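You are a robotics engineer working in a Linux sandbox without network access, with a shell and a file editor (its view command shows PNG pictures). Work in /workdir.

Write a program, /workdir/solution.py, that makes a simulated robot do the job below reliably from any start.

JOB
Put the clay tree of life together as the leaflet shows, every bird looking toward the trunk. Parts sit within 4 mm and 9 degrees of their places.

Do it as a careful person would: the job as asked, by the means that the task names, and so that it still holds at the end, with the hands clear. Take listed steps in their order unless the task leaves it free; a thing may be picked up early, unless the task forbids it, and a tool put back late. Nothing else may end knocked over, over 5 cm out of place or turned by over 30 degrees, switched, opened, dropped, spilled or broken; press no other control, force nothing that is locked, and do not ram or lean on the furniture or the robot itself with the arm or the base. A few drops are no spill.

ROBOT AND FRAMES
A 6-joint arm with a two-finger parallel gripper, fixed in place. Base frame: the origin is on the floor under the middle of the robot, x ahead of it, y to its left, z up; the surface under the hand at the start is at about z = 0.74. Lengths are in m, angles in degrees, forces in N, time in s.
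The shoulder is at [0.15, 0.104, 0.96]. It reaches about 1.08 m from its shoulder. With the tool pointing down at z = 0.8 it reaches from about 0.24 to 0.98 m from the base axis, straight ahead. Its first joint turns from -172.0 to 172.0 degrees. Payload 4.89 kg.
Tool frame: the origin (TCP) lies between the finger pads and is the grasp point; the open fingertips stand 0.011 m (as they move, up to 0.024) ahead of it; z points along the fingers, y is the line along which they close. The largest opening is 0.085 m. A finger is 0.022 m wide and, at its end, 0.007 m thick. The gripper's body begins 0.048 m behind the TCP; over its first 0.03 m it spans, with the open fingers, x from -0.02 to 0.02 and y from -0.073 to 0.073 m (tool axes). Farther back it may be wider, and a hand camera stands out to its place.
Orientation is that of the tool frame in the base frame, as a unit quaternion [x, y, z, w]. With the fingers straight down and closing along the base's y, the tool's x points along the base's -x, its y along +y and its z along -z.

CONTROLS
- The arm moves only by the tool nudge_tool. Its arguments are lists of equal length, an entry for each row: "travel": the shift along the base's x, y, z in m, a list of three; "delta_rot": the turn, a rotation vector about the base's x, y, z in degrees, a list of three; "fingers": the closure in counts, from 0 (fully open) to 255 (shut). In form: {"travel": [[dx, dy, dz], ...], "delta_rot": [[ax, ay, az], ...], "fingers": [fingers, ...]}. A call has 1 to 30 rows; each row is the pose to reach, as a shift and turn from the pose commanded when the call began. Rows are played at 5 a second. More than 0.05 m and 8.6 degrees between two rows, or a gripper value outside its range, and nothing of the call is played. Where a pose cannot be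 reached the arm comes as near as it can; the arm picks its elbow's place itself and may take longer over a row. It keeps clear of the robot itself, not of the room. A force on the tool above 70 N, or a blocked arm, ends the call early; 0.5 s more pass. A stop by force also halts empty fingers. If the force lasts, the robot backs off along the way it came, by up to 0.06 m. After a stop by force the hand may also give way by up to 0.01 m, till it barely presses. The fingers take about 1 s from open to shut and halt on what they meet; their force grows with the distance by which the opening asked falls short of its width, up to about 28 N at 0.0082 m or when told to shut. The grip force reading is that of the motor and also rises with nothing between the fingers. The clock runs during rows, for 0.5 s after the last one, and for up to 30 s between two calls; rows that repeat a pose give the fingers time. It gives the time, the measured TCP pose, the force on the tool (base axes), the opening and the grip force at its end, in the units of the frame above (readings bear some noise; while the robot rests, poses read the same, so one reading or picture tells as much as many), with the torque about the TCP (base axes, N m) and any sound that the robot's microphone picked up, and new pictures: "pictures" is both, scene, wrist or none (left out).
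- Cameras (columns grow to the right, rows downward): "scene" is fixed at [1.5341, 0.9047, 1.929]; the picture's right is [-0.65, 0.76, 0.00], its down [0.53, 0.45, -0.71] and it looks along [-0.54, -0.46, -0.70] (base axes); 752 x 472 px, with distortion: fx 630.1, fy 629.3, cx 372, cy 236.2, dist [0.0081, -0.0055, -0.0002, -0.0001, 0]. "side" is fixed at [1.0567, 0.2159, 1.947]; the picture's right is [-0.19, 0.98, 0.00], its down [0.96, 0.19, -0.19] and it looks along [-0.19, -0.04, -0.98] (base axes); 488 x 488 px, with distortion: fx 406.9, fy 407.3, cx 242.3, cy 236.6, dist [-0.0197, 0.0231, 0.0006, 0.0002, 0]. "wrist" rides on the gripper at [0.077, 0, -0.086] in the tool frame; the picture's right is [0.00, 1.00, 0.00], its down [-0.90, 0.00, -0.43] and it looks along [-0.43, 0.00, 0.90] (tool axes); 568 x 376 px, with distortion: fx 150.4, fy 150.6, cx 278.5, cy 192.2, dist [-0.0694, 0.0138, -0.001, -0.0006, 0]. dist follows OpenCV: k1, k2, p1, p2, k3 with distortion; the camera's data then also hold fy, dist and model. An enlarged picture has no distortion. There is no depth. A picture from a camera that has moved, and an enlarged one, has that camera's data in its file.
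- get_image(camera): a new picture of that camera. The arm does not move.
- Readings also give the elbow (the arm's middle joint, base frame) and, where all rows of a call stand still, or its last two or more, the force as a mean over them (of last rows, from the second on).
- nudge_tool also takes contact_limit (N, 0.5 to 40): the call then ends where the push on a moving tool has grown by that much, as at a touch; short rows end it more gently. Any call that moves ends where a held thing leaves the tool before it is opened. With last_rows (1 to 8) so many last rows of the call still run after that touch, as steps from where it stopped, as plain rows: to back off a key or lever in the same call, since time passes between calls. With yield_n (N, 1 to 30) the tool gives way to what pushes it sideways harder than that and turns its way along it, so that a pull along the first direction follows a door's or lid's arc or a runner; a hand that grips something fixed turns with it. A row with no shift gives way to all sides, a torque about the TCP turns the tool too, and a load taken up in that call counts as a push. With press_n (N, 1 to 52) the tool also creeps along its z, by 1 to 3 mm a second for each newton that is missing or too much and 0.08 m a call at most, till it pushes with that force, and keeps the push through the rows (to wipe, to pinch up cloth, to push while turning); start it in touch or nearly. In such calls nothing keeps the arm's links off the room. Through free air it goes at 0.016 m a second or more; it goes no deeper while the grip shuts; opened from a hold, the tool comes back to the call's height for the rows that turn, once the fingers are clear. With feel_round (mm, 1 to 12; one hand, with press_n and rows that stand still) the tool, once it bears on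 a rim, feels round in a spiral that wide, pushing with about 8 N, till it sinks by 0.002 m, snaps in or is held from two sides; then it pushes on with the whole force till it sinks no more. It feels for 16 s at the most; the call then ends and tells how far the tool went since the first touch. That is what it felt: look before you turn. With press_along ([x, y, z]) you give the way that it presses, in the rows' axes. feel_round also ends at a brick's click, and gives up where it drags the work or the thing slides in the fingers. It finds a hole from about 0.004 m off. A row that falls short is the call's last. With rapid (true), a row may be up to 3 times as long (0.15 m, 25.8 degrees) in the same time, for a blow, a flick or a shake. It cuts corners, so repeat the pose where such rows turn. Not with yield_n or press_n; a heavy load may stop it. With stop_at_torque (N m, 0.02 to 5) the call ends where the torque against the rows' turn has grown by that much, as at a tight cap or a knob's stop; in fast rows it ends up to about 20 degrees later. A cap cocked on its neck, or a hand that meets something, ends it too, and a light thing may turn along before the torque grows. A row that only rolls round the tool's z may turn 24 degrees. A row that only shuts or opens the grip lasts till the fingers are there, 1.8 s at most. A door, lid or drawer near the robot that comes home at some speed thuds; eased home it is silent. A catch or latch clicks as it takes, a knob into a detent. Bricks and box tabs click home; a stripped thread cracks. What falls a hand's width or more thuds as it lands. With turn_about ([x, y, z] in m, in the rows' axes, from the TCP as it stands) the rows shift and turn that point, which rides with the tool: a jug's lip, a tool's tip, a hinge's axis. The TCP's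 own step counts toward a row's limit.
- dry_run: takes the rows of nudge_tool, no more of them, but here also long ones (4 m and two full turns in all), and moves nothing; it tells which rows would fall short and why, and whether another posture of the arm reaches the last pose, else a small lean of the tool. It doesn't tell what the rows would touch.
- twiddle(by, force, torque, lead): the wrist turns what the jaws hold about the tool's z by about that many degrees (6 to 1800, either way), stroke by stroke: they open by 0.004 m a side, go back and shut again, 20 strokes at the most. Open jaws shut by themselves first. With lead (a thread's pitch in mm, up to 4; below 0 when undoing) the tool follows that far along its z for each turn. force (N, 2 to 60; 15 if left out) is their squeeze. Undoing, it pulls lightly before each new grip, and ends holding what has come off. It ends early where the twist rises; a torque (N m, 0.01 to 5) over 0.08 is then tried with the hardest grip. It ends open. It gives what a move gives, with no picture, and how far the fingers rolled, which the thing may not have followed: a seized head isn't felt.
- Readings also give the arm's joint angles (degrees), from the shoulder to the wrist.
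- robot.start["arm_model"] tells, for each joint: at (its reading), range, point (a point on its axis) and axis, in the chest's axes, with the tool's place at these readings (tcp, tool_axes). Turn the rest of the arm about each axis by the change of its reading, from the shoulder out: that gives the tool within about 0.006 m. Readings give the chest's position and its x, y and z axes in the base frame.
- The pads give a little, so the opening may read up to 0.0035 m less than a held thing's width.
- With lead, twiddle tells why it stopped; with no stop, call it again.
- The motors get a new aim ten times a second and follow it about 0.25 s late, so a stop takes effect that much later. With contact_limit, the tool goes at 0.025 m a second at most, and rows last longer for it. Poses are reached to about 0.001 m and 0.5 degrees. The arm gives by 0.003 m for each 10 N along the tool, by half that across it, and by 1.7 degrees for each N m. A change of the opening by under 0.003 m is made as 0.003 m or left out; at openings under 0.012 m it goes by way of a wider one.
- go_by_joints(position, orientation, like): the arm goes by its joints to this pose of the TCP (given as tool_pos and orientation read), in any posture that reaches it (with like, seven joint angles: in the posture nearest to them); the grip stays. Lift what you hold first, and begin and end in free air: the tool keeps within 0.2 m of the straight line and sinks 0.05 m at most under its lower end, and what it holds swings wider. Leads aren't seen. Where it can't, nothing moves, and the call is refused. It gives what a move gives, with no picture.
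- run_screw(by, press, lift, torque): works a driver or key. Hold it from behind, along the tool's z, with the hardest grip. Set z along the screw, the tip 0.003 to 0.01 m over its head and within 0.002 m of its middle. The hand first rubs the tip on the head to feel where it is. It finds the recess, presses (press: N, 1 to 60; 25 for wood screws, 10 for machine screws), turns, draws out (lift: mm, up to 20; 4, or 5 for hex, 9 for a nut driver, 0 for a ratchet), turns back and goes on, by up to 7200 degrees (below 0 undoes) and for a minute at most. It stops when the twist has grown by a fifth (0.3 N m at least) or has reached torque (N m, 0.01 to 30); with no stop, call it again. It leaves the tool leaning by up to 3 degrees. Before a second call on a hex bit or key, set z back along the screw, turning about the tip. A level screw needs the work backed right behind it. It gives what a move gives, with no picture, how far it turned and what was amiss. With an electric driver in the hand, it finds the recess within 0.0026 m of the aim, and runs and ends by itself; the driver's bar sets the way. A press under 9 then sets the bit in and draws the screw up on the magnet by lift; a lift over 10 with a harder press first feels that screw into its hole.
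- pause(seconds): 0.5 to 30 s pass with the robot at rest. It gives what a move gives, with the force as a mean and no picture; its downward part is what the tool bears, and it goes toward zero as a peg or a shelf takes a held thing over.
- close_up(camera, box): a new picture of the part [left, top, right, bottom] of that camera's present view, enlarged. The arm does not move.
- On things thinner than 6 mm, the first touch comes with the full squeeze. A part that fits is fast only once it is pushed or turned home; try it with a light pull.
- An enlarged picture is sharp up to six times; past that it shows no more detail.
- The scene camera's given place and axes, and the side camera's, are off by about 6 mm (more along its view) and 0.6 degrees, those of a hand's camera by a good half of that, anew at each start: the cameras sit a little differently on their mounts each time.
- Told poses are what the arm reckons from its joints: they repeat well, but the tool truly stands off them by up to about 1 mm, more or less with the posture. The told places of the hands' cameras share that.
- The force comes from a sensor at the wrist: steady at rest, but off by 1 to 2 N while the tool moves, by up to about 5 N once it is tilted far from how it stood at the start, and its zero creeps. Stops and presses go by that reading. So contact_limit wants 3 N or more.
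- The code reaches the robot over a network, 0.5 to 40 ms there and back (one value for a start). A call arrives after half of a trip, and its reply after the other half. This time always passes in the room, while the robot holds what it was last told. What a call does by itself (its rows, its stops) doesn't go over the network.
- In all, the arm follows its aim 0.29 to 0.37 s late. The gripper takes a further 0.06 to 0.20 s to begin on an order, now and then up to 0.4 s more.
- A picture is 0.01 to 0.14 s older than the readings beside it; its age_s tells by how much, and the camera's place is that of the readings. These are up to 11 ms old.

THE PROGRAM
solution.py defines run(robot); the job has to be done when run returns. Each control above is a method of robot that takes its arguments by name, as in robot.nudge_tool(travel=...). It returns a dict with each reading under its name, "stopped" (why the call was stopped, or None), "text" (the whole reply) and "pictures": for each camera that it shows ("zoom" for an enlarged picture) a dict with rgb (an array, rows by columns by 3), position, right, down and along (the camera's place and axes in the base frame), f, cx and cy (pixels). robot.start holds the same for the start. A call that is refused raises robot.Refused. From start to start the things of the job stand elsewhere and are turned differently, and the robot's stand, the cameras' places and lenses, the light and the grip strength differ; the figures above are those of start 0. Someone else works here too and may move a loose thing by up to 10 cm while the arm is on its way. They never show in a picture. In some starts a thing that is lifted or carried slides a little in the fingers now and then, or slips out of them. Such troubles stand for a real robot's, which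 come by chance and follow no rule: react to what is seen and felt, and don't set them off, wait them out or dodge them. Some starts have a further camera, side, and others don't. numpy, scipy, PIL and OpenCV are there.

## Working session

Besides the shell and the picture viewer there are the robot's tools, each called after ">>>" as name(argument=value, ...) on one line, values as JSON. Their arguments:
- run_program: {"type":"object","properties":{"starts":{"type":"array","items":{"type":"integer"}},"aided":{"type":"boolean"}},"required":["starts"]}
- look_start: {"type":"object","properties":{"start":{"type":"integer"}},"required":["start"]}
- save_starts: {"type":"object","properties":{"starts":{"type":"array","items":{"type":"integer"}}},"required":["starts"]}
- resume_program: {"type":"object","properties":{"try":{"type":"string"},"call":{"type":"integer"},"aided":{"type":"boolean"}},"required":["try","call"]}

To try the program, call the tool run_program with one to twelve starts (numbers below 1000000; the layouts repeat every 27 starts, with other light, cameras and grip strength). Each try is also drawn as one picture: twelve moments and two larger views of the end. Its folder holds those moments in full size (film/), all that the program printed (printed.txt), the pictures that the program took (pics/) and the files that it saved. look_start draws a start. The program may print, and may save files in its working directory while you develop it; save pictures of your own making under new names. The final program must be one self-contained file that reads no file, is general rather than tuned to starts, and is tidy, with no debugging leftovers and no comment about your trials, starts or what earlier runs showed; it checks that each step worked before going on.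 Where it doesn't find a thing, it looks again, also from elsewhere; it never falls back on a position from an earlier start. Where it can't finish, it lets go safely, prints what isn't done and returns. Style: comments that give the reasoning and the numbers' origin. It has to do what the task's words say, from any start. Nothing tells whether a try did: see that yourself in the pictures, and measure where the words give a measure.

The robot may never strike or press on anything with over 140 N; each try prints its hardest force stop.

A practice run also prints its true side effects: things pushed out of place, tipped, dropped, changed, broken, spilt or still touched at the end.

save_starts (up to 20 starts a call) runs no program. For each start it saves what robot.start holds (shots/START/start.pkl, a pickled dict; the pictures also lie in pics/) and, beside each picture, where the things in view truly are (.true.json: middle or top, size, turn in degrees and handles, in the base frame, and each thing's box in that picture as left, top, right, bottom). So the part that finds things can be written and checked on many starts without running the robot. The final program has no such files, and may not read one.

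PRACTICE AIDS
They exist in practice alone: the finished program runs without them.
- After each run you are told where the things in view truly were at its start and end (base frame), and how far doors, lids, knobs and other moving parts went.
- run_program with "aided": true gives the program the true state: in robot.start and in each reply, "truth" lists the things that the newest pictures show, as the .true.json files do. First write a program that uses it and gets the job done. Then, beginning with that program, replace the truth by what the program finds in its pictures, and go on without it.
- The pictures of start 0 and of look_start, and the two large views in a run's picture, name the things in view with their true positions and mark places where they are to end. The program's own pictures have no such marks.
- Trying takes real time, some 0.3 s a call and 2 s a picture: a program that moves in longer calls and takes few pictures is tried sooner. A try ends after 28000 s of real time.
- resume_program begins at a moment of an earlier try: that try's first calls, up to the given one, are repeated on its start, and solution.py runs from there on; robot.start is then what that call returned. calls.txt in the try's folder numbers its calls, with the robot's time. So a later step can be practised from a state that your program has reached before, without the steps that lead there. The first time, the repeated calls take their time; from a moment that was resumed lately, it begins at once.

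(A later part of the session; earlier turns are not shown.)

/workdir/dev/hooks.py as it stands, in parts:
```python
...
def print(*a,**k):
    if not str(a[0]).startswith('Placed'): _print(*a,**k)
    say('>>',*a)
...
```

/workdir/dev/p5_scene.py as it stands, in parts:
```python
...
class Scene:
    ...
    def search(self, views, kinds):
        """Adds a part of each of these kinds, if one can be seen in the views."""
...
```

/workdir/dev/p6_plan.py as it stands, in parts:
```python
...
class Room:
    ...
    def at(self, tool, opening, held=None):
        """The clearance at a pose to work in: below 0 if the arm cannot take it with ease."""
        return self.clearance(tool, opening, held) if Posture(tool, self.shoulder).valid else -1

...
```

View /tmp/m.png

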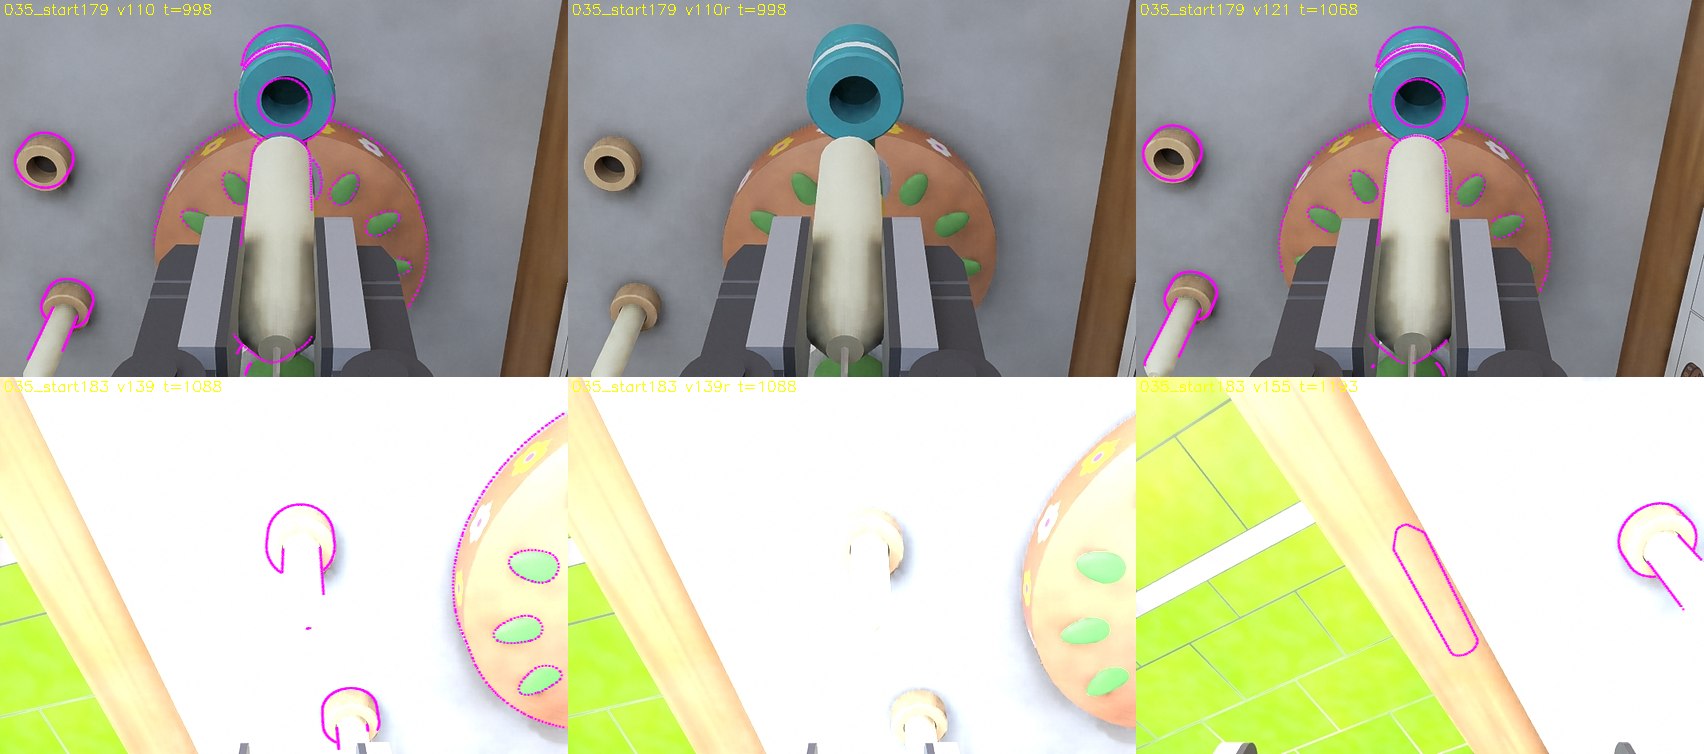

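```bash
cd /workdir/runs; python - <<'E'
import glob,re
for f in sorted(glob.glob('0[23]*/log.txt')):
    if int(f[:3])<25: continue
    L=open(f).read().splitlines(); take=''
    for i,l in enumerate(L):
        if 'TAKE' in l: take=l
        m=re.search(r'load v\d+ \(([-\d.]+),([-\d.]+),([-\d.]+)\)',l)
        if m and abs(float(m[3]))>1.0:
            nxt=next((x for x in L[i+1:i+5] if 'feel' in x or '>>' in x),'')
            t=re.search(r'TAKE (.*) at.*tilt (\d+).*pitch (-?\d+) w (\d+)',take)
            print(f[:12],t and t.groups(),l[9:85],'|',re.sub(r'feel from \S+','',nxt[8:80]).strip()[:45])
E
```

```text
025_start12/ ('pink flower', '0', '0', '18')  load v45 (0.1,-0.7,3.1)(0.0,0.3,0.0) 0.73/478 0.91/474 0.92/474 w 17.7 | to (0.1,0.0,0.8) F(-0.9,-0.8,1.9)
025_start12/ ('candle', '1', '-10', '14')  load v117 (0.0,0.1,1.6)(1.6,-1.0,0.6) 0.97/237 0.98/232 0.99/234 w 13.7 | to (0.1,-0.1,0.5) F(-0.4,-1.2,1.1)
025_start12/ ('candle', '0', '-10', '14')  load v123 (-0.1,-0.2,2.3)(0.2,2.7,0.9) 0.96/233 0.96/227 0.95/227 w 13.7 | to (0.1,0.5,0.2) F(-0.1,-0.5,1.3)
025_start14/ ('long bough', '0', '0', '12')  load v15 (-0.0,0.2,-2.5)(0.2,0.0,0.0) 0.81/370 0.98/372 0.98/380 w 12.0 | to (0.2,0.0,1.1) F(-0.3,0.0,0.1)
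025_start14/ ('pink flower', '0', '0', '18')  load v19 (0.0,0.1,4.5)(0.1,0.2,0.0) 0.66/497 0.98/470 0.98/470 w 17.6 | to (0.2,0.0,0.4) F(-0.1,-0.9,2.0)
025_start14/ ('cup', '0', '0', '28')  load v37 (-0.0,0.5,-4.0)(1.3,-0.1,1.1) 0.65/496 0.91/501 0.91/502 w 27.6 | to (0.4,0.1,0.4) F(0.0,-0.5,-0.5)
025_start15/ ('candle', '0', '0', '14')  load v89 (-0.8,-0.2,1.8)(0.1,-1.0,3.0) 0.78/227 0.78/228 0.87/241 w 13.5 | to (0.3,-0.5,0.6) F(0.2,-0.7,1.4)
025_start16/ ('candle', '0', '-10', '14')  load v83 (0.6,0.1,2.2)(2.2,-0.2,0.1) 0.98/221 0.97/225 0.97/225 w 13.7 | to (0.3,-0.3,0.5) F(0.9,-0.2,1.1)
025_start17/ ('short bough', '0', '0', '12')  load v13 (0.1,0.0,1.4)(0.4,0.1,-0.1) 0.90/364 0.98/361 0.98/361 w 12.0 | to (0.1,-0.3,6.3) F(0.6,-0.4,-0.5) stopped in
025_start17/ ('candle', '1', '0', '14')  load v113 (0.0,0.8,1.5)(0.7,-1.6,0.6) 0.79/228 0.86/220 0.84/224 w 13.7 | to (-0.3,-0.1,0.5) F(0.8,-0.6,0.6)
025_start18/ ('candle', '0', '-10', '14')  load v89 (0.1,0.0,1.8)(2.0,-0.9,-0.0) 0.95/235 0.96/230 0.97/231 w 14.0 | to (0.1,-0.3,0.7) F(0.2,-1.6,1.4)
025_start19/ ('tall trunk', '0', '-10', '34')  load v61 (0.2,-0.3,-2.3)(0.0,-0.2,1.9) 0.59/454 0.73/464 0.76/459 w 33.5 | to (0.3,0.2,0.8) F(0.9,-0.3,0.4)
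025_start19/ ('orange flower', '0', '0', '18')  load v73 (0.0,0.0,1.6)(-0.1,0.2,-0.0) 0.86/489 0.86/484 0.63/447 w 17.7 | to (-0.3,0.3,0.5) F(0.4,-0.5,2.5)
025_start19/ ('sun', '0', '0', '14')  load v91 (0.1,0.3,-6.0)(-0.1,-1.0,-0.2) 0.49/473 0.99/459 1.00/464 w 13.9 | to (0.3,0.4,-0.0) F(-0.1,-0.5,-0.3)
025_start19/ ('candle', '0', '-10', '14')  load v100 (0.2,-0.1,1.4)(1.2,-1.5,1.0) 0.90/228 0.93/227 0.81/229 w 13.9 | to (0.4,-0.1,0.7) F(0.1,0.5,1.7)
025_start20/ ('candle', '0', '-10', '14')  load v93 (0.2,0.0,2.5)(2.1,-1.0,0.7) 0.97/233 0.96/226 0.97/227 w 14.1 | to (0.4,-0.3,0.3) F(1.4,-3.1,1.7)
025_start21/ ('candle', '0', '-10', '14')  load v97 (0.5,-0.1,2.3)(1.9,-1.9,-0.7) 0.99/229 0.99/224 1.00/226 w 13.9 | to (0.2,-0.6,0.2) F(0.1,-0.7,0.9)
025_start22/ ('candle', '0', '-10', '14')  load v92 (0.1,-0.1,1.5)(-1.2,1.0,0.8) 0.85/228 0.85/227 0.76/227 w 14.0 | to (0.0,0.1,0.6) F(-0.1,1.0,1.9)
025_start23/ ('candle', '1', '-10', '14')  load v93 (0.1,0.1,2.1)(1.8,-1.2,-0.5) 0.95/230 0.96/225 0.95/227 w 14.1 | to (-0.1,-0.4,0.9) F(-0.4,-1.8,1.3)
026_start10/ ('orange flower', '0', '0', '18')  load v65 (0.0,-0.1,4.4)(0.2,0.3,-0.2) 0.36/477 0.77/472 0.72/473 w 17.6 | to (-0.1,-0.1,0.9) F(0.2,0.1,2.3)
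026_start10/ ('white bird', '0', '-10', '18')  load v74 (-0.0,-0.2,2.4)(0.2,0.9,-0.1) 0.38/387 0.57/385 0.58/389 w 17.6 | to (-0.2,-0.3,0.6) F(0.0,0.4,0.4)
026_start27/ ('long bough', '0', '0', '12')  load v29 (0.0,-0.3,-3.6)(0.1,-0.1,0.0) 0.61/360 0.97/365 0.97/374 w 12.0 | to (0.6,0.2,1.1) F(0.1,-0.1,0.8)
026_start27/ ('blue bird', '0', '0', '18')  load v46 (-0.1,0.1,3.4)(0.2,1.0,-0.2) 0.63/416 0.92/398 0.92/396 w 17.6 | to (0.3,-0.1,0.2) F(0.0,-0.2,0.5)
026_start27/ ('tall trunk', '0', '-10', '34')  load v63 (-0.3,0.1,-3.1)(0.1,-0.1,-3.0) 0.62/439 0.89/449 0.88/452 w 33.2 | to (0.4,0.0,0.4) F(-0.7,-0.3,0.3)
026_start29/ ('short bough', '0', '20', '36')  load v95 (-0.1,-0.5,-5.7)(0.4,0.2,0.6) 0.43/370 0.91/381 0.92/384 w 36.1 | to (0.0,0.2,0.7) F(-0.9,-0.2,2.6)
026_start30/ ('candle', '0', '-10', '14')  load v83 (0.3,0.0,1.8)(1.8,-0.6,1.2) 0.84/241 0.83/240 0.85/231 w 13.6 | to (0.2,0.0,0.3) F(0.4,0.1,0.8)
026_start30/ ('candle', '7', '30', '14')  load v96 (-4.2,0.0,3.3)(0.7,3.3,5.5) 0.70/262 0.59/300 0.85/279 w 14.4 | to (-0.2,0.4,0.4) F(-0.7,-1.8,1.3)
026_start35/ ('sun', '0', '-20', '14')  load v15 (0.1,-0.0,-3.4)(0.1,-0.3,0.1) 0.54/497 0.89/495 0.89/495 w 14.0 | to (-0.3,-0.5,5.9) F(0.3,0.2,-0.2) stopped i
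026_start35/ ('candle', '1', '-10', '14')  load v115 (-0.1,0.2,1.9)(2.3,-1.7,0.0) 0.89/227 0.89/225 0.89/224 w 14.0 | to (0.1,-0.2,0.5) F(0.4,-1.2,2.9)
026_start37/ ('short bough', '0', '0', '12')  load v73 (-0.0,0.1,-5.0)(0.0,-0.2,0.0) 0.55/365 0.93/370 0.93/370 w 12.0 | to (0.2,0.2,0.7) F(0.1,0.1,0.8)
026_start37/ ('white bird', '0', '0', '18')  load v85 (-0.1,-0.1,8.4)(0.3,1.9,0.2) 0.33/418 0.76/369 0.62/388 w 17.6 | to (-0.1,0.3,-0.3) F(0.3,-1.0,0.5)
026_start37/ ('white bird', '0', '-10', '18')  load v90 (0.0,-0.3,2.7)(0.7,0.8,-3.7) 0.41/391 0.46/395 0.43/361 w 17.6 | to (-0.1,-0.6,-0.1) F(0.2,-0.7,0.0)
026_start37/ ('candle', '0', '-10', '14')  load v99 (0.1,0.0,1.8)(1.6,-1.0,1.1) 0.92/236 0.94/231 0.93/230 w 13.6 | to (0.4,-0.5,0.6) F(-0.4,-2.8,1.7)
026_start37/ ('candle', '0', '-10', '14')  load v104 (-0.4,-0.1,1.3)(-2.6,-0.3,0.4) 0.74/230 0.79/233 0.74/235 w 14.0 | to (0.1,0.2,0.6) F(-0.3,0.7,1.3)
026_start39/ ('orange flower', '0', '0', '18')  load v83 (-0.1,-0.0,-1.4)(-0.2,0.4,-0.2) 0.86/483 0.87/480 0.87/479 w 17.7 | to (0.0,-0.1,0.1) F(-0.2,0.0,-1.0)
026_start39/ ('candle', '0', '-10', '14')  load v114 (-0.3,-0.5,1.5)(0.8,2.3,1.3) 0.79/232 0.81/230 0.78/236 w 13.9 | to (-0.5,0.2,0.3) F(0.1,2.4,0.3)
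026_start41/ ('candle', '0', '-10', '14')  load v79 (0.3,-0.0,1.9)(1.8,-1.0,2.0) 0.95/229 0.96/225 0.95/224 w 14.1 | to (-0.2,-0.6,0.5) F(-0.3,-1.3,2.1)
026_start41/ ('candle', '0', '-10', '14')  load v84 (-0.2,0.0,1.5)(-1.6,0.4,2.4) 0.88/232 0.87/229 0.87/230 w 14.1 | to (0.3,0.1,0.6) F(0.0,0.3,1.9)
026_start43/ ('white bird', '0', '0', '18')  load v11 (-0.0,0.4,4.4)(-0.1,1.4,-0.1) 0.57/437 0.64/428 0.64/431 w 17.6 | to (0.1,-0.3,6.1) F(-0.1,-0.3,0.4) stopped in
026_start43/ ('orange flower', '0', '0', '18')  load v71 (0.0,-0.5,4.6)(-0.1,0.1,0.2) 0.73/478 0.96/465 0.96/466 w 17.6 | to (0.2,-0.2,0.6) F(-0.1,0.5,0.5)
026_start43/ ('candle', '0', '-10', '14')  load v98 (-0.3,0.2,1.7)(-0.9,1.7,2.2) 0.93/232 0.91/230 0.93/231 w 14.1 | to (0.0,0.5,0.4) F(-0.5,1.3,1.4)
027_start44/ ('blue bird', '0', '0', '18')  load v69 (-0.0,0.5,3.1)(0.0,1.2,0.2) 0.75/444 0.98/439 0.98/437 w 17.5 | to (0.3,0.0,0.6) F(-0.3,0.1,1.0)
027_start45/ ('short trunk', '0', '0', '34')  load v27 (0.1,-0.0,-2.2)(0.1,0.1,9.6) 0.59/452 0.94/460 0.94/458 w 33.6 | to (0.1,0.2,6.0) F(0.5,-0.4,0.4) stopped in r
027_start45/ ('pink flower', '0', '0', '18')  load v40 (0.0,-0.1,2.1)(0.1,0.1,0.2) 0.91/494 0.96/486 0.97/487 w 17.6 | to (-0.2,-0.1,0.8) F(1.2,-0.3,2.2)
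027_start45/ ('white bird', '0', '0', '18')  load v112 (-0.1,-0.5,4.0)(0.2,1.1,-0.0) 0.52/425 0.80/391 0.79/386 w 17.6 | to (0.1,0.4,0.3) F(0.2,-0.1,0.0)
027_start45/ ('candle', '0', '-10', '14')  load v141 (-0.0,0.0,1.5)(1.6,-0.2,1.4) 0.94/236 0.94/231 0.95/231 w 14.1 | to (0.3,-0.0,0.3) F(1.3,-0.5,0.4)
027_start46/ ('white bird', '0', '0', '18')  load v98 (0.0,-0.1,6.6)(-0.0,1.3,0.0) 0.32/427 0.89/373 0.62/406 w 17.6 | to (-0.2,0.3,-0.3) F(-0.9,-0.4,1.8)
027_start46/ ('white bird', '0', '20', '18')  load v103 (-3.3,0.9,6.1)(2.2,-3.1,-0.3) 0.22/400 0.31/443 0.45/439 w 17.6 | > Looking again: the white bird has slid too 
027_start46/ ('white bird', '0', '0', '18')  load v114 (-0.1,0.1,9.8)(0.1,2.4,0.2) 0.16/421 0.57/366 0.32/468 w 17.6 | to (0.1,0.3,0.2) F(-0.8,1.2,2.5)
027_start47/ ('candle', '0', '-10', '14')  load v138 (-0.4,0.1,1.5)(2.0,-0.5,1.2) 0.92/235 0.93/229 0.92/231 w 13.9 | to (-0.3,-0.3,-0.2) F(0.7,-0.6,2.5)
027_start47/ ('candle', '0', '-10', '14')  load v143 (0.0,-0.1,1.7)(-1.9,1.3,0.7) 0.90/239 0.89/237 0.91/232 w 13.9 | to (-0.6,-0.1,0.8) F(0.1,2.6,3.1)
027_start48/ ('pink flower', '0', '0', '18')  load v64 (0.0,0.2,1.8)(-0.5,-0.2,-0.1) 0.86/486 0.91/476 0.92/476 w 17.6 | to (0.1,0.7,0.9) F(0.9,0.6,2.0)
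027_start48/ ('candle', '0', '-10', '14')  load v149 (-0.3,0.1,1.5)(1.5,-0.0,3.0) 0.94/229 0.96/227 0.96/224 w 14.1 | to (0.3,-0.4,0.6) F(0.0,-0.6,-0.4)
027_start48/ ('candle', '0', '-10', '14')  load v154 (-0.1,0.1,1.8)(-1.1,1.6,0.4) 0.92/230 0.88/225 0.96/226 w 14.1 | to (0.2,0.2,1.2) F(1.1,0.1,1.4)
027_start49/ ('blue bird', '0', '0', '18')  load v40 (-0.1,0.1,1.9)(0.1,0.6,-0.0) 0.85/412 0.98/416 0.98/414 w 17.5 | to (0.0,0.5,0.2) F(0.4,0.5,1.0)
027_start49/ ('white bird', '0', '0', '18')  load v93 (-0.0,-0.1,3.1)(-0.0,0.6,0.4) 0.71/406 0.80/401 0.80/402 w 17.5 | to (-0.1,0.3,0.6) F(-1.3,-0.1,0.6)
027_start49/ ('candle', '0', '-10', '14')  load v115 (-0.0,0.1,2.0)(0.4,1.8,0.5) 0.94/231 0.92/226 0.93/226 w 14.1 | to (0.0,-0.5,0.2) F(-1.1,-1.1,1.4)
027_start50/ ('pink flower', '0', '10', '18')  load v30 (1.0,0.1,2.9)(0.5,-0.7,0.2) 0.85/489 0.85/479 0.94/481 w 17.6 | to (0.3,0.1,1.2) F(0.4,1.6,3.3)
028_start50/ ('short trunk', '0', '0', '34')  load v17 (0.3,0.1,-1.3)(-0.4,0.1,1.7) 0.88/447 0.93/450 0.92/450 w 33.6 | to (0.6,-0.1,0.9) F(-0.4,-0.2,1.4)
028_start50/ ('white bird', '64', '-30', '43')  load v82 (-2.6,-0.0,1.4)(0.1,4.1,1.9) 0.84/511 0.92/517 0.92/517 w 42.0 | to (-0.1,0.1,6.2) F(1.5,1.4,1.2) stopped in
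028_start51/ ('short bough', '0', '0', '12')  load v78 (-0.1,-0.2,1.3)(0.1,-0.1,-0.1) 0.91/359 0.96/356 0.94/355 w 12.0 | to (0.4,0.0,1.1) F(-0.7,-0.1,4.2)
028_start51/ ('candle', '0', '-10', '14')  load v135 (0.2,-0.3,1.5)(-1.2,1.0,0.0) 0.85/226 0.84/223 0.84/225 w 14.0 | to (-0.4,0.2,0.5) F(-1.2,0.2,2.5)
028_start54/ ('candle', '0', '-10', '14')  load v162 (0.4,-0.3,1.8)(-1.7,0.8,0.6) 0.95/243 0.96/237 0.82/240 w 13.9 | to (-0.1,-0.1,0.4) F(0.2,0.7,1.9)
028_start55/ ('white bird', '0', '0', '18')  load v99 (-0.0,0.2,3.5)(-0.1,0.8,0.1) 0.61/414 0.81/401 0.82/406 w 17.5 | to (0.2,0.3,0.4) F(-0.7,-0.2,0.4)
028_start55/ ('candle', '0', '-10', '14')  load v126 (0.2,-0.3,1.5)(-1.5,1.1,-1.0) 0.84/239 0.82/238 0.77/244 w 14.0 | to (0.2,0.5,0.0) F(-0.1,0.2,1.0)
028_start56/ ('blue bird', '0', '0', '18')  load v39 (-0.0,0.3,3.5)(-0.2,1.3,0.2) 0.68/409 0.94/391 0.95/396 w 17.5 | to (0.0,-0.0,0.6) F(0.3,0.1,1.0)
028_start56/ ('short bough', '0', '0', '12')  load v64 (-0.2,0.2,-4.7)(-0.4,-0.1,-0.2) 0.58/348 0.96/379 0.98/378 w 12.1 | to (0.5,0.5,0.3) F(0.3,-0.1,0.4)
028_start56/ ('white bird', '0', '20', '18')  load v81 (-3.3,-0.4,3.1)(0.2,2.0,0.4) 0.38/416 0.53/431 0.80/391 w 17.5 | to (-0.3,0.4,0.2) F(0.8,1.3,-0.7)
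028_start56/ ('candle', '0', '-10', '14')  load v116 (-0.1,0.1,2.1)(1.5,1.9,0.3) 0.94/233 0.94/229 0.97/232 w 14.0 | to (0.1,-1.0,0.6) F(-0.7,-1.0,1.3)
028_start58/ ('long bough', '0', '0', '12')  load v26 (-0.0,-0.6,-3.4)(0.1,-0.1,0.1) 0.62/376 0.96/375 0.96/371 w 12.0 | to (0.2,0.2,0.9) F(-0.2,-0.1,1.3)
028_start58/ ('white bird', '0', '0', '18')  load v111 (-0.0,-0.5,7.3)(0.4,2.1,0.1) 0.13/414 0.54/373 0.39/406 w 17.6 | to (0.2,0.3,0.4) F(0.4,-0.9,0.2)
028_start58/ ('sun', '0', '0', '14')  load v116 (1.1,-0.2,-5.8)(-0.1,-0.6,0.3) 0.39/471 0.85/446 0.94/453 w 14.1 | to (0.4,-0.3,0.3) F(-0.1,-1.8,0.0)
028_start59/ ('candle', '0', '-10', '14')  load v143 (0.0,-0.1,1.6)(-1.7,1.5,1.7) 0.80/228 0.80/225 0.82/227 w 14.0 | to (-0.1,0.2,0.2) F(0.1,0.6,1.6)
028_start61/ ('short trunk', '0', '0', '34')  load v33 (-0.1,-0.2,-2.3)(-0.3,-0.1,-1.9) 0.75/463 0.94/461 0.94/444 w 33.6 | to (0.1,0.1,0.7) F(0.2,-0.1,1.2)
028_start61/ ('long bough', '0', '0', '12')  load v48 (-0.0,-0.2,-5.0)(-0.4,0.0,-0.0) 0.55/379 0.92/382 0.90/381 w 12.0 | to (0.4,-0.1,0.7) F(-0.2,0.1,2.3)
028_start61/ ('pink flower', '0', '0', '18')  load v60 (-0.0,0.0,3.1)(-0.0,0.0,-0.0) 0.72/489 0.86/478 0.84/479 w 17.6 | to (0.3,-0.2,0.5) F(-0.1,0.1,2.5)
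029_start138 ('orange flower', '0', '0', '18')  load v62 (-0.0,0.1,7.1)(0.1,0.0,0.2) 0.23/489 0.59/455 0.60/455 w 17.6 | to (0.2,0.1,0.8) F(-0.1,0.5,1.7)
029_start138 ('candle', '0', '-10', '14')  load v84 (-0.2,0.3,1.9)(1.2,-1.4,1.0) 0.79/231 0.81/227 0.79/226 w 14.1 | to (0.5,0.4,0.8) F(0.9,0.7,1.9)
029_start68/ ('long bough', '0', '0', '12')  load v16 (-0.0,-0.2,-5.3)(-0.1,-0.2,-0.2) 0.55/359 0.97/376 0.98/375 w 12.0 | to (0.3,-0.2,0.9) F(0.3,0.9,-0.9)
029_start68/ ('white bird', '0', '0', '18')  load v66 (-0.1,-0.1,3.9)(0.0,0.8,0.1) 0.51/415 0.80/397 0.81/399 w 17.6 | to (-0.2,0.2,-0.0) F(-0.6,0.8,-0.3)
029_start68/ ('candle', '0', '-10', '14')  load v80 (0.1,0.0,1.6)(1.8,-0.2,1.9) 0.97/226 0.98/224 0.98/224 w 13.6 | to (-0.1,-0.7,-0.1) F(-0.7,1.2,1.5)
029_start68/ ('candle', '0', '-10', '14')  load v85 (-0.1,-0.0,1.8)(-1.8,1.0,1.5) 0.87/231 0.88/229 0.88/225 w 14.0 | to (0.3,0.4,0.6) F(-0.7,1.8,0.4)
029_start69/ ('orange flower', '0', '0', '18')  load v68 (-0.0,-0.3,3.4)(0.2,0.0,0.2) 0.77/482 0.94/475 0.95/476 w 17.7 | to (0.0,0.4,0.4) F(-0.8,-0.3,3.0)
029_start70/ ('candle', '0', '-10', '14')  load v92 (0.1,0.0,1.4)(1.9,-0.2,1.7) 0.95/231 0.96/230 0.96/227 w 14.1 | to (0.1,-0.2,0.8) F(0.3,-0.2,0.6)
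029_start70/ ('candle', '0', '-10', '14')  load v97 (-0.0,-0.1,1.9)(-2.5,1.1,1.5) 0.90/229 0.90/230 0.88/230 w 14.1 | to (-0.0,0.3,0.6) F(0.0,0.8,1.0)
029_start71/ ('white bird', '0', '0', '18')  load v100 (-0.1,-0.3,3.1)(-0.1,1.0,0.0) 0.67/439 0.78/434 0.78/434 w 17.7 | to (0.1,0.2,0.3) F(0.9,-0.1,0.1)
029_start72/ ('white bird', '0', '0', '18')  load v72 (-0.0,0.1,1.3)(0.1,0.2,0.1) 0.74/420 0.80/426 0.80/425 w 18.0 | to (-0.2,0.3,0.0) F(0.0,0.0,0.7)
029_start72/ ('candle', '0', '-10', '14')  load v95 (-0.1,-0.0,1.9)(-1.6,0.7,1.2) 0.91/236 0.91/230 0.91/229 w 14.0 | to (0.6,0.1,0.6) F(-1.0,0.9,1.3)
029_start73/ ('cup', '0', '20', '28')  load v53 (-5.0,-2.9,-4.1)(-4.0,7.1,2.6) 0.76/496 0.76/497 0.84/409 w 28.2 | to (0.6,0.3,0.6) F(-1.7,-0.7,-0.5)
029_start73/ ('cup', '0', '20', '28')  load v75 (4.3,2.1,4.5)(3.4,-6.9,-1.1) 0.65/437 0.68/410 0.90/500 w 28.2 | to (-0.1,0.1,5.9) F(-0.2,-0.3,0.8) stopped i
029_start75/ ('candle', '0', '-10', '14')  load v98 (-0.0,0.1,2.5)(2.6,-0.4,1.1) 0.91/226 0.92/228 0.90/226 w 13.9 | to (0.2,-0.3,0.3) F(0.0,-0.1,1.9)
029_start76/ ('candle', '0', '-10', '14')  load v92 (-0.0,0.1,1.6)(2.0,-0.6,-0.1) 0.94/234 0.94/232 0.95/233 w 14.0 | to (-0.6,0.1,0.5) F(0.1,-0.5,1.1)
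029_start76/ ('candle', '0', '-10', '14')  load v97 (-0.2,0.1,1.4)(-1.5,0.9,1.2) 0.91/237 0.91/232 0.90/230 w 13.7 | to (0.1,0.1,0.4) F(0.8,0.3,1.3)
029_start77/ ('white bird', '1', '0', '18')  load v72 (-0.0,0.1,1.3)(-0.4,-0.1,0.1) 0.72/412 0.77/417 0.78/418 w 17.6 | to (-0.3,-0.3,-0.2) F(-0.4,-0.4,0.7)
029_start77/ ('white bird', '0', '0', '18')  load v81 (0.0,0.3,3.9)(-0.2,0.8,-0.1) 0.49/405 0.56/395 0.56/392 w 17.6 | to (0.1,-0.2,0.3) F(0.2,0.5,0.9)
029_start77/ ('candle', '0', '-10', '14')  load v95 (0.5,-0.4,1.9)(-1.9,1.3,2.0) 0.90/240 0.90/237 0.92/236 w 13.6 | to (0.5,-0.1,0.7) F(-0.8,2.3,1.7)
029_start78/ ('candle', '0', '-10', '14')  load v111 (-0.0,-0.0,1.5)(-1.6,1.1,2.3) 0.95/230 0.97/222 0.81/229 w 14.0 | to (-0.4,0.5,0.1) F(-0.5,0.0,1.7)
030_start162 ('blue bird', '0', '0', '18')  load v39 (-0.0,-0.2,2.3)(0.2,0.4,0.1) 0.73/426 0.98/415 0.97/411 w 17.6 | to (0.1,0.4,0.2) F(1.5,0.1,0.5)
030_start162 ('candle', '0', '-10', '14')  load v95 (0.3,-0.0,1.5)(2.1,-0.3,0.6) 0.93/236 0.92/236 0.92/235 w 14.1 | to (0.2,-0.1,0.6) F(0.9,-0.1,0.2)
030_start163 ('candle', '0', '-10', '14')  load v92 (-0.1,0.0,1.8)(-1.1,1.4,2.1) 0.83/231 0.83/228 0.81/228 w 13.5 | to (-0.2,0.3,0.3) F(-0.4,1.5,1.7)
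030_start164 ('short trunk', '0', '0', '34')  load v17 (0.1,0.1,-3.2)(0.3,0.2,9.7) 0.62/456 0.95/461 0.95/461 w 33.6 | to (0.7,0.1,0.8) F(0.7,0.4,1.6)
030_start164 ('long bough', '0', '0', '12')  load v22 (0.2,-0.3,-2.0)(0.4,0.2,0.1) 0.73/355 0.96/364 0.96/364 w 12.0 | to (0.4,0.3,1.6) F(0.4,0.6,3.1)
030_start164 ('pink flower', '0', '0', '18')  load v30 (-0.0,0.2,4.1)(-0.3,0.0,0.0) 0.66/486 0.92/472 0.92/473 w 17.6 | to (0.4,-0.0,0.6) F(0.5,0.5,2.0)
030_start164 ('candle', '0', '-10', '14')  load v91 (0.2,0.1,2.4)(3.0,-0.7,-0.5) 0.93/230 0.93/227 0.94/230 w 14.0 | to (-0.0,-0.3,0.2) F(0.9,-0.2,1.6)
030_start166 ('white bird', '0', '0', '18')  load v93 (0.0,-0.0,1.4)(0.1,-0.1,0.0) 0.56/415 0.60/410 0.59/409 w 17.9 | to (0.1,0.2,0.4) F(0.4,0.9,0.4)
030_start166 ('candle', '0', '-10', '14')  load v102 (0.1,0.0,1.4)(1.9,-0.9,2.3) 0.99/230 0.98/228 0.98/229 w 14.0 | to (0.4,-0.5,0.3) F(0.3,-0.3,0.7)
030_start167 ('pink flower', '0', '0', '18')  load v24 (-0.0,-0.3,4.5)(-0.2,-0.0,-0.4) 0.71/486 0.97/475 0.96/476 w 17.5 | to (-0.1,-0.3,0.7) F(0.4,-0.3,1.9)
030_start167 ('white bird', '0', '0', '18')  load v70 (-0.1,0.0,2.9)(0.3,0.7,-0.0) 0.73/408 0.84/401 0.84/400 w 17.5 | to (0.4,0.3,0.2) F(0.4,0.2,-0.3)
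030_start168 ('candle', '0', '-10', '14')  load v91 (-0.1,0.0,1.7)(-1.8,1.9,3.0) 0.88/234 0.87/230 0.89/227 w 14.1 | to (0.1,0.5,0.4) F(-1.1,1.1,2.9)
030_start169 ('candle', '0', '-10', '14')  load v91 (-0.1,0.0,1.5)(-1.4,1.0,2.0) 0.88/225 0.89/224 0.89/226 w 13.9 | to (0.4,0.4,0.7) F(-0.1,0.5,1.6)
030_start170 ('long bough', '0', '0', '12')  load v43 (0.1,-0.2,-6.4)(-0.4,-0.2,-0.1) 0.48/364 0.96/378 0.96/380 w 12.0 | to (0.2,0.2,1.3) F(0.0,-0.1,3.1)
030_start170 ('white bird', '0', '0', '18')  load v114 (-0.0,-0.2,4.1)(0.1,0.8,-0.2) 0.46/414 0.63/397 0.63/394 w 17.5 | to (0.2,-0.4,0.4) F(-0.1,0.9,0.8)
030_start171 ('candle', '0', '-10', '14')  load v90 (-0.1,0.1,1.4)(2.1,-0.5,1.1) 0.98/226 0.99/226 0.99/226 w 14.1 | to (0.5,-0.7,0.3) F(-0.2,-0.5,1.1)
030_start172 ('candle', '0', '-10', '14')  load v89 (-0.2,0.1,1.9)(-1.9,1.9,0.4) 0.92/231 0.93/226 0.94/231 w 14.0 | to (-0.1,0.4,0.3) F(0.3,1.4,1.0)
030_start173 ('long bough', '0', '0', '12')  load v22 (-0.0,-0.1,-2.7)(0.1,0.2,-0.0) 0.70/354 0.91/361 0.92/369 w 12.0 | to (-0.1,-0.1,0.8) F(-0.9,-0.2,2.6)
030_start173 ('cup', '0', '10', '28')  load v49 (0.0,0.2,-2.6)(-0.7,-0.2,0.2) 0.60/516 0.91/510 0.89/514 w 28.0 | to (0.2,0.3,-0.2) F(-0.9,0.1,0.0)
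030_start173 ('white bird', '0', '-10', '18')  load v77 (-3.5,-0.0,2.6)(0.0,0.8,-0.2) 0.56/384 0.42/385 0.63/381 w 17.6 | to (-0.2,-0.2,0.3) F(-1.1,0.6,1.1)
030_start173 ('candle', '0', '-10', '14')  load v86 (-0.1,0.2,2.5)(1.4,2.6,2.2) 0.96/231 0.95/223 0.95/228 w 14.0 | to (0.8,-0.2,0.4) F(-0.6,-0.6,0.8)
031_start174 ('tall trunk', '0', '20', '34')  load v74 (0.0,-0.1,-3.4)(0.1,-0.2,-2.5) 0.67/364 0.92/370 0.90/367 w 33.6 | to (0.1,-0.2,0.5) F(-0.7,0.0,0.3)
031_start174 ('orange flower', '0', '0', '18')  load v86 (-0.0,0.4,1.8)(-0.2,-0.0,0.1) 0.69/491 0.74/488 0.76/492 w 17.6 | to (0.2,0.0,0.4) F(0.8,0.9,2.3)
031_start175 ('candle', '0', '-10', '14')  load v90 (0.2,0.0,1.5)(1.9,-0.3,1.5) 0.95/226 0.94/222 0.94/222 w 13.9 | to (0.2,-0.3,0.2) F(0.4,0.0,1.2)
031_start177 ('candle', '0', '-10', '14')  load v82 (0.2,0.0,2.1)(2.5,-0.0,1.4) 0.95/226 0.95/221 0.96/222 w 13.6 | to (-0.3,-0.6,0.4) F(-0.3,-1.3,0.2)
031_start178 ('candle', '0', '-10', '14')  load v89 (0.2,-0.2,1.6)(-1.7,0.7,3.0) 0.91/234 0.93/228 0.93/226 w 14.1 | to (0.2,0.7,-0.2) F(1.3,0.8,1.4)
031_start180 ('white bird', '0', '0', '18')  load v79 (-0.0,0.2,5.6)(0.2,1.4,-0.1) 0.66/448 0.81/436 0.81/431 w 17.6 | to (-0.0,0.0,0.2) F(0.5,0.4,1.1)
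031_start181 ('white bird', '0', '0', '18')  load v15 (-2.2,-0.5,8.3)(-1.9,0.4,5.9) 0.44/404 0.41/394 0.47/373 w 17.7 | to (-0.2,0.3,0.2) F(0.5,0.2,0.5)
031_start181 ('pink flower', '0', '0', '18')  load v28 (-0.1,-0.0,4.2)(0.1,0.5,-0.1) 0.70/478 0.95/473 0.94/474 w 17.7 | to (-0.2,0.3,0.5) F(0.4,0.1,1.1)
031_start181 ('blue bird', '0', '0', '18')  load v36 (-0.0,-0.4,2.3)(0.2,0.7,0.2) 0.77/405 0.98/408 0.98/408 w 17.7 | to (0.0,0.2,0.1) F(0.7,0.5,0.3)
031_start181 ('candle', '0', '-10', '14')  load v92 (0.0,0.1,1.9)(2.8,-0.4,0.9) 0.91/230 0.90/229 0.91/227 w 13.6 | to (-0.3,-0.3,0.3) F(0.4,-0.2,2.6)
031_start182 ('candle', '0', '-10', '14')  load v94 (0.2,0.0,2.0)(2.1,0.0,-0.1) 0.96/228 0.98/226 0.96/229 w 14.0 | to (0.2,-0.0,0.2) F(-1.1,-1.2,1.5)
031_start182 ('candle', '0', '-10', '14')  load v99 (-0.3,0.1,2.1)(-1.3,1.1,1.1) 0.96/230 0.95/222 0.29/348 w 14.0 | to (0.1,0.3,-0.1) F(-0.3,0.0,1.9)
031_start184 ('pink flower', '0', '0', '18')  load v50 (-0.0,0.0,2.8)(0.1,0.0,0.2) 0.83/491 0.93/485 0.94/487 w 17.6 | to (0.0,-0.2,0.5) F(0.1,-0.1,1.5)
031_start184 ('short bough', '0', '0', '12')  load v85 (-0.0,-0.1,-5.0)(-0.1,-0.1,0.1) 0.53/361 0.94/362 0.95/365 w 12.0 | to (0.4,0.3,0.9) F(-0.3,-0.1,0.7)
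031_start185 ('candle', '0', '-10', '14')  load v97 (0.2,0.0,1.4)(1.7,-0.0,-0.6) 0.94/226 0.94/222 0.95/223 w 13.7 | to (0.3,-0.1,0.3) F(-0.4,-0.2,0.8)
031_start185 ('candle', '0', '-10', '14')  load v102 (-0.1,-0.1,2.0)(-2.1,1.1,1.3) 0.93/241 0.94/231 0.94/232 w 14.1 | to (0.7,0.2,0.6) F(-0.5,3.5,1.3)
035_start179 ('candle', '0', '0', '14')  load v110 (-1.2,0.3,4.4)(0.4,-2.2,-19.1) 0.74/280 0.80/226 0.85/279 w 14.0 | > Looking again: the candle has slid too far 
035_start179 ('candle', '0', '-10', '14')  load v126 (0.0,-0.0,1.1)(-0.4,1.2,5.2) 0.71/299 0.83/245 0.81/297 w 14.0 | to (0.1,0.2,-0.0) F(-0.2,1.6,1.2)
035_start183 ('orange flower', '0', '0', '18')  load v47 (0.1,-0.4,3.2)(0.0,-0.2,-0.2) 0.68/487 0.71/488 0.71/487 w 17.6 | to (0.2,-0.4,6.2) F(0.1,-0.1,-0.1) stopped in
035_start183 ('candle', '1', '-10', '14')  load v158 (0.0,0.2,2.2)(0.3,1.5,2.6) 0.86/204 0.86/201 0.86/201 w 14.0 | to (-0.3,-0.3,0.5) F(1.4,-3.0,2.6)
035_start372 ('candle', '0', '-10', '14')  load v98 (0.3,-0.0,1.4)(1.5,-0.5,2.5) 0.96/228 0.96/224 0.96/224 w 13.9 | to (0.2,-0.3,0.2) F(0.0,-0.2,1.2)
035_start399 ('orange flower', '0', '-10', '18')  load v17 (-0.0,-0.4,2.0)(-0.1,0.4,0.8) 0.63/427 0.66/428 0.66/425 w 17.5 | to (0.2,-0.3,5.2) F(-0.2,-0.9,0.5) stopped in
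035_start399 ('pink flower', '0', '0', '18')  load v38 (0.1,-0.2,3.3)(0.2,-0.1,0.0) 0.67/490 0.89/470 0.92/471 w 17.5 | to (0.2,-0.0,0.4) F(0.1,-0.8,0.8)
035_start399 ('blue bird', '0', '0', '18')  load v42 (-0.0,-0.3,3.2)(0.1,1.1,0.1) 0.61/410 0.95/399 0.95/399 w 17.5 | to (0.1,0.1,-0.0) F(-0.9,-0.6,0.1)
035_start399 ('cup', '0', '-10', '28')  load v69 (0.0,-0.1,-1.3)(-0.2,-1.5,-0.7) 0.58/486 0.75/479 0.75/474 w 27.7 | to (0.1,0.1,0.0) F(-0.8,-0.5,1.1)
035_start399 ('short bough', '0', '0', '12')  load v82 (-0.1,-0.5,-6.7)(0.2,-0.0,-0.3) 0.33/369 0.95/386 0.94/391 w 12.1 | to (0.3,0.1,0.6) F(0.4,0.4,0.0)
035_start399 ('sun', '0', '10', '14')  load v104 (-0.1,-0.3,-9.5)(-0.2,0.0,-0.0) 0.30/432 0.99/426 0.99/426 w 14.0 | to (0.0,-0.1,0.3) F(-0.9,-0.5,0.2)
035_start399 ('candle', '0', '-10', '14')  load v108 (0.3,-0.0,1.9)(2.2,-0.2,0.5) 0.93/227 0.93/222 0.93/222 w 14.0 | to (0.0,-0.5,0.4) F(0.0,-0.6,2.1)
```

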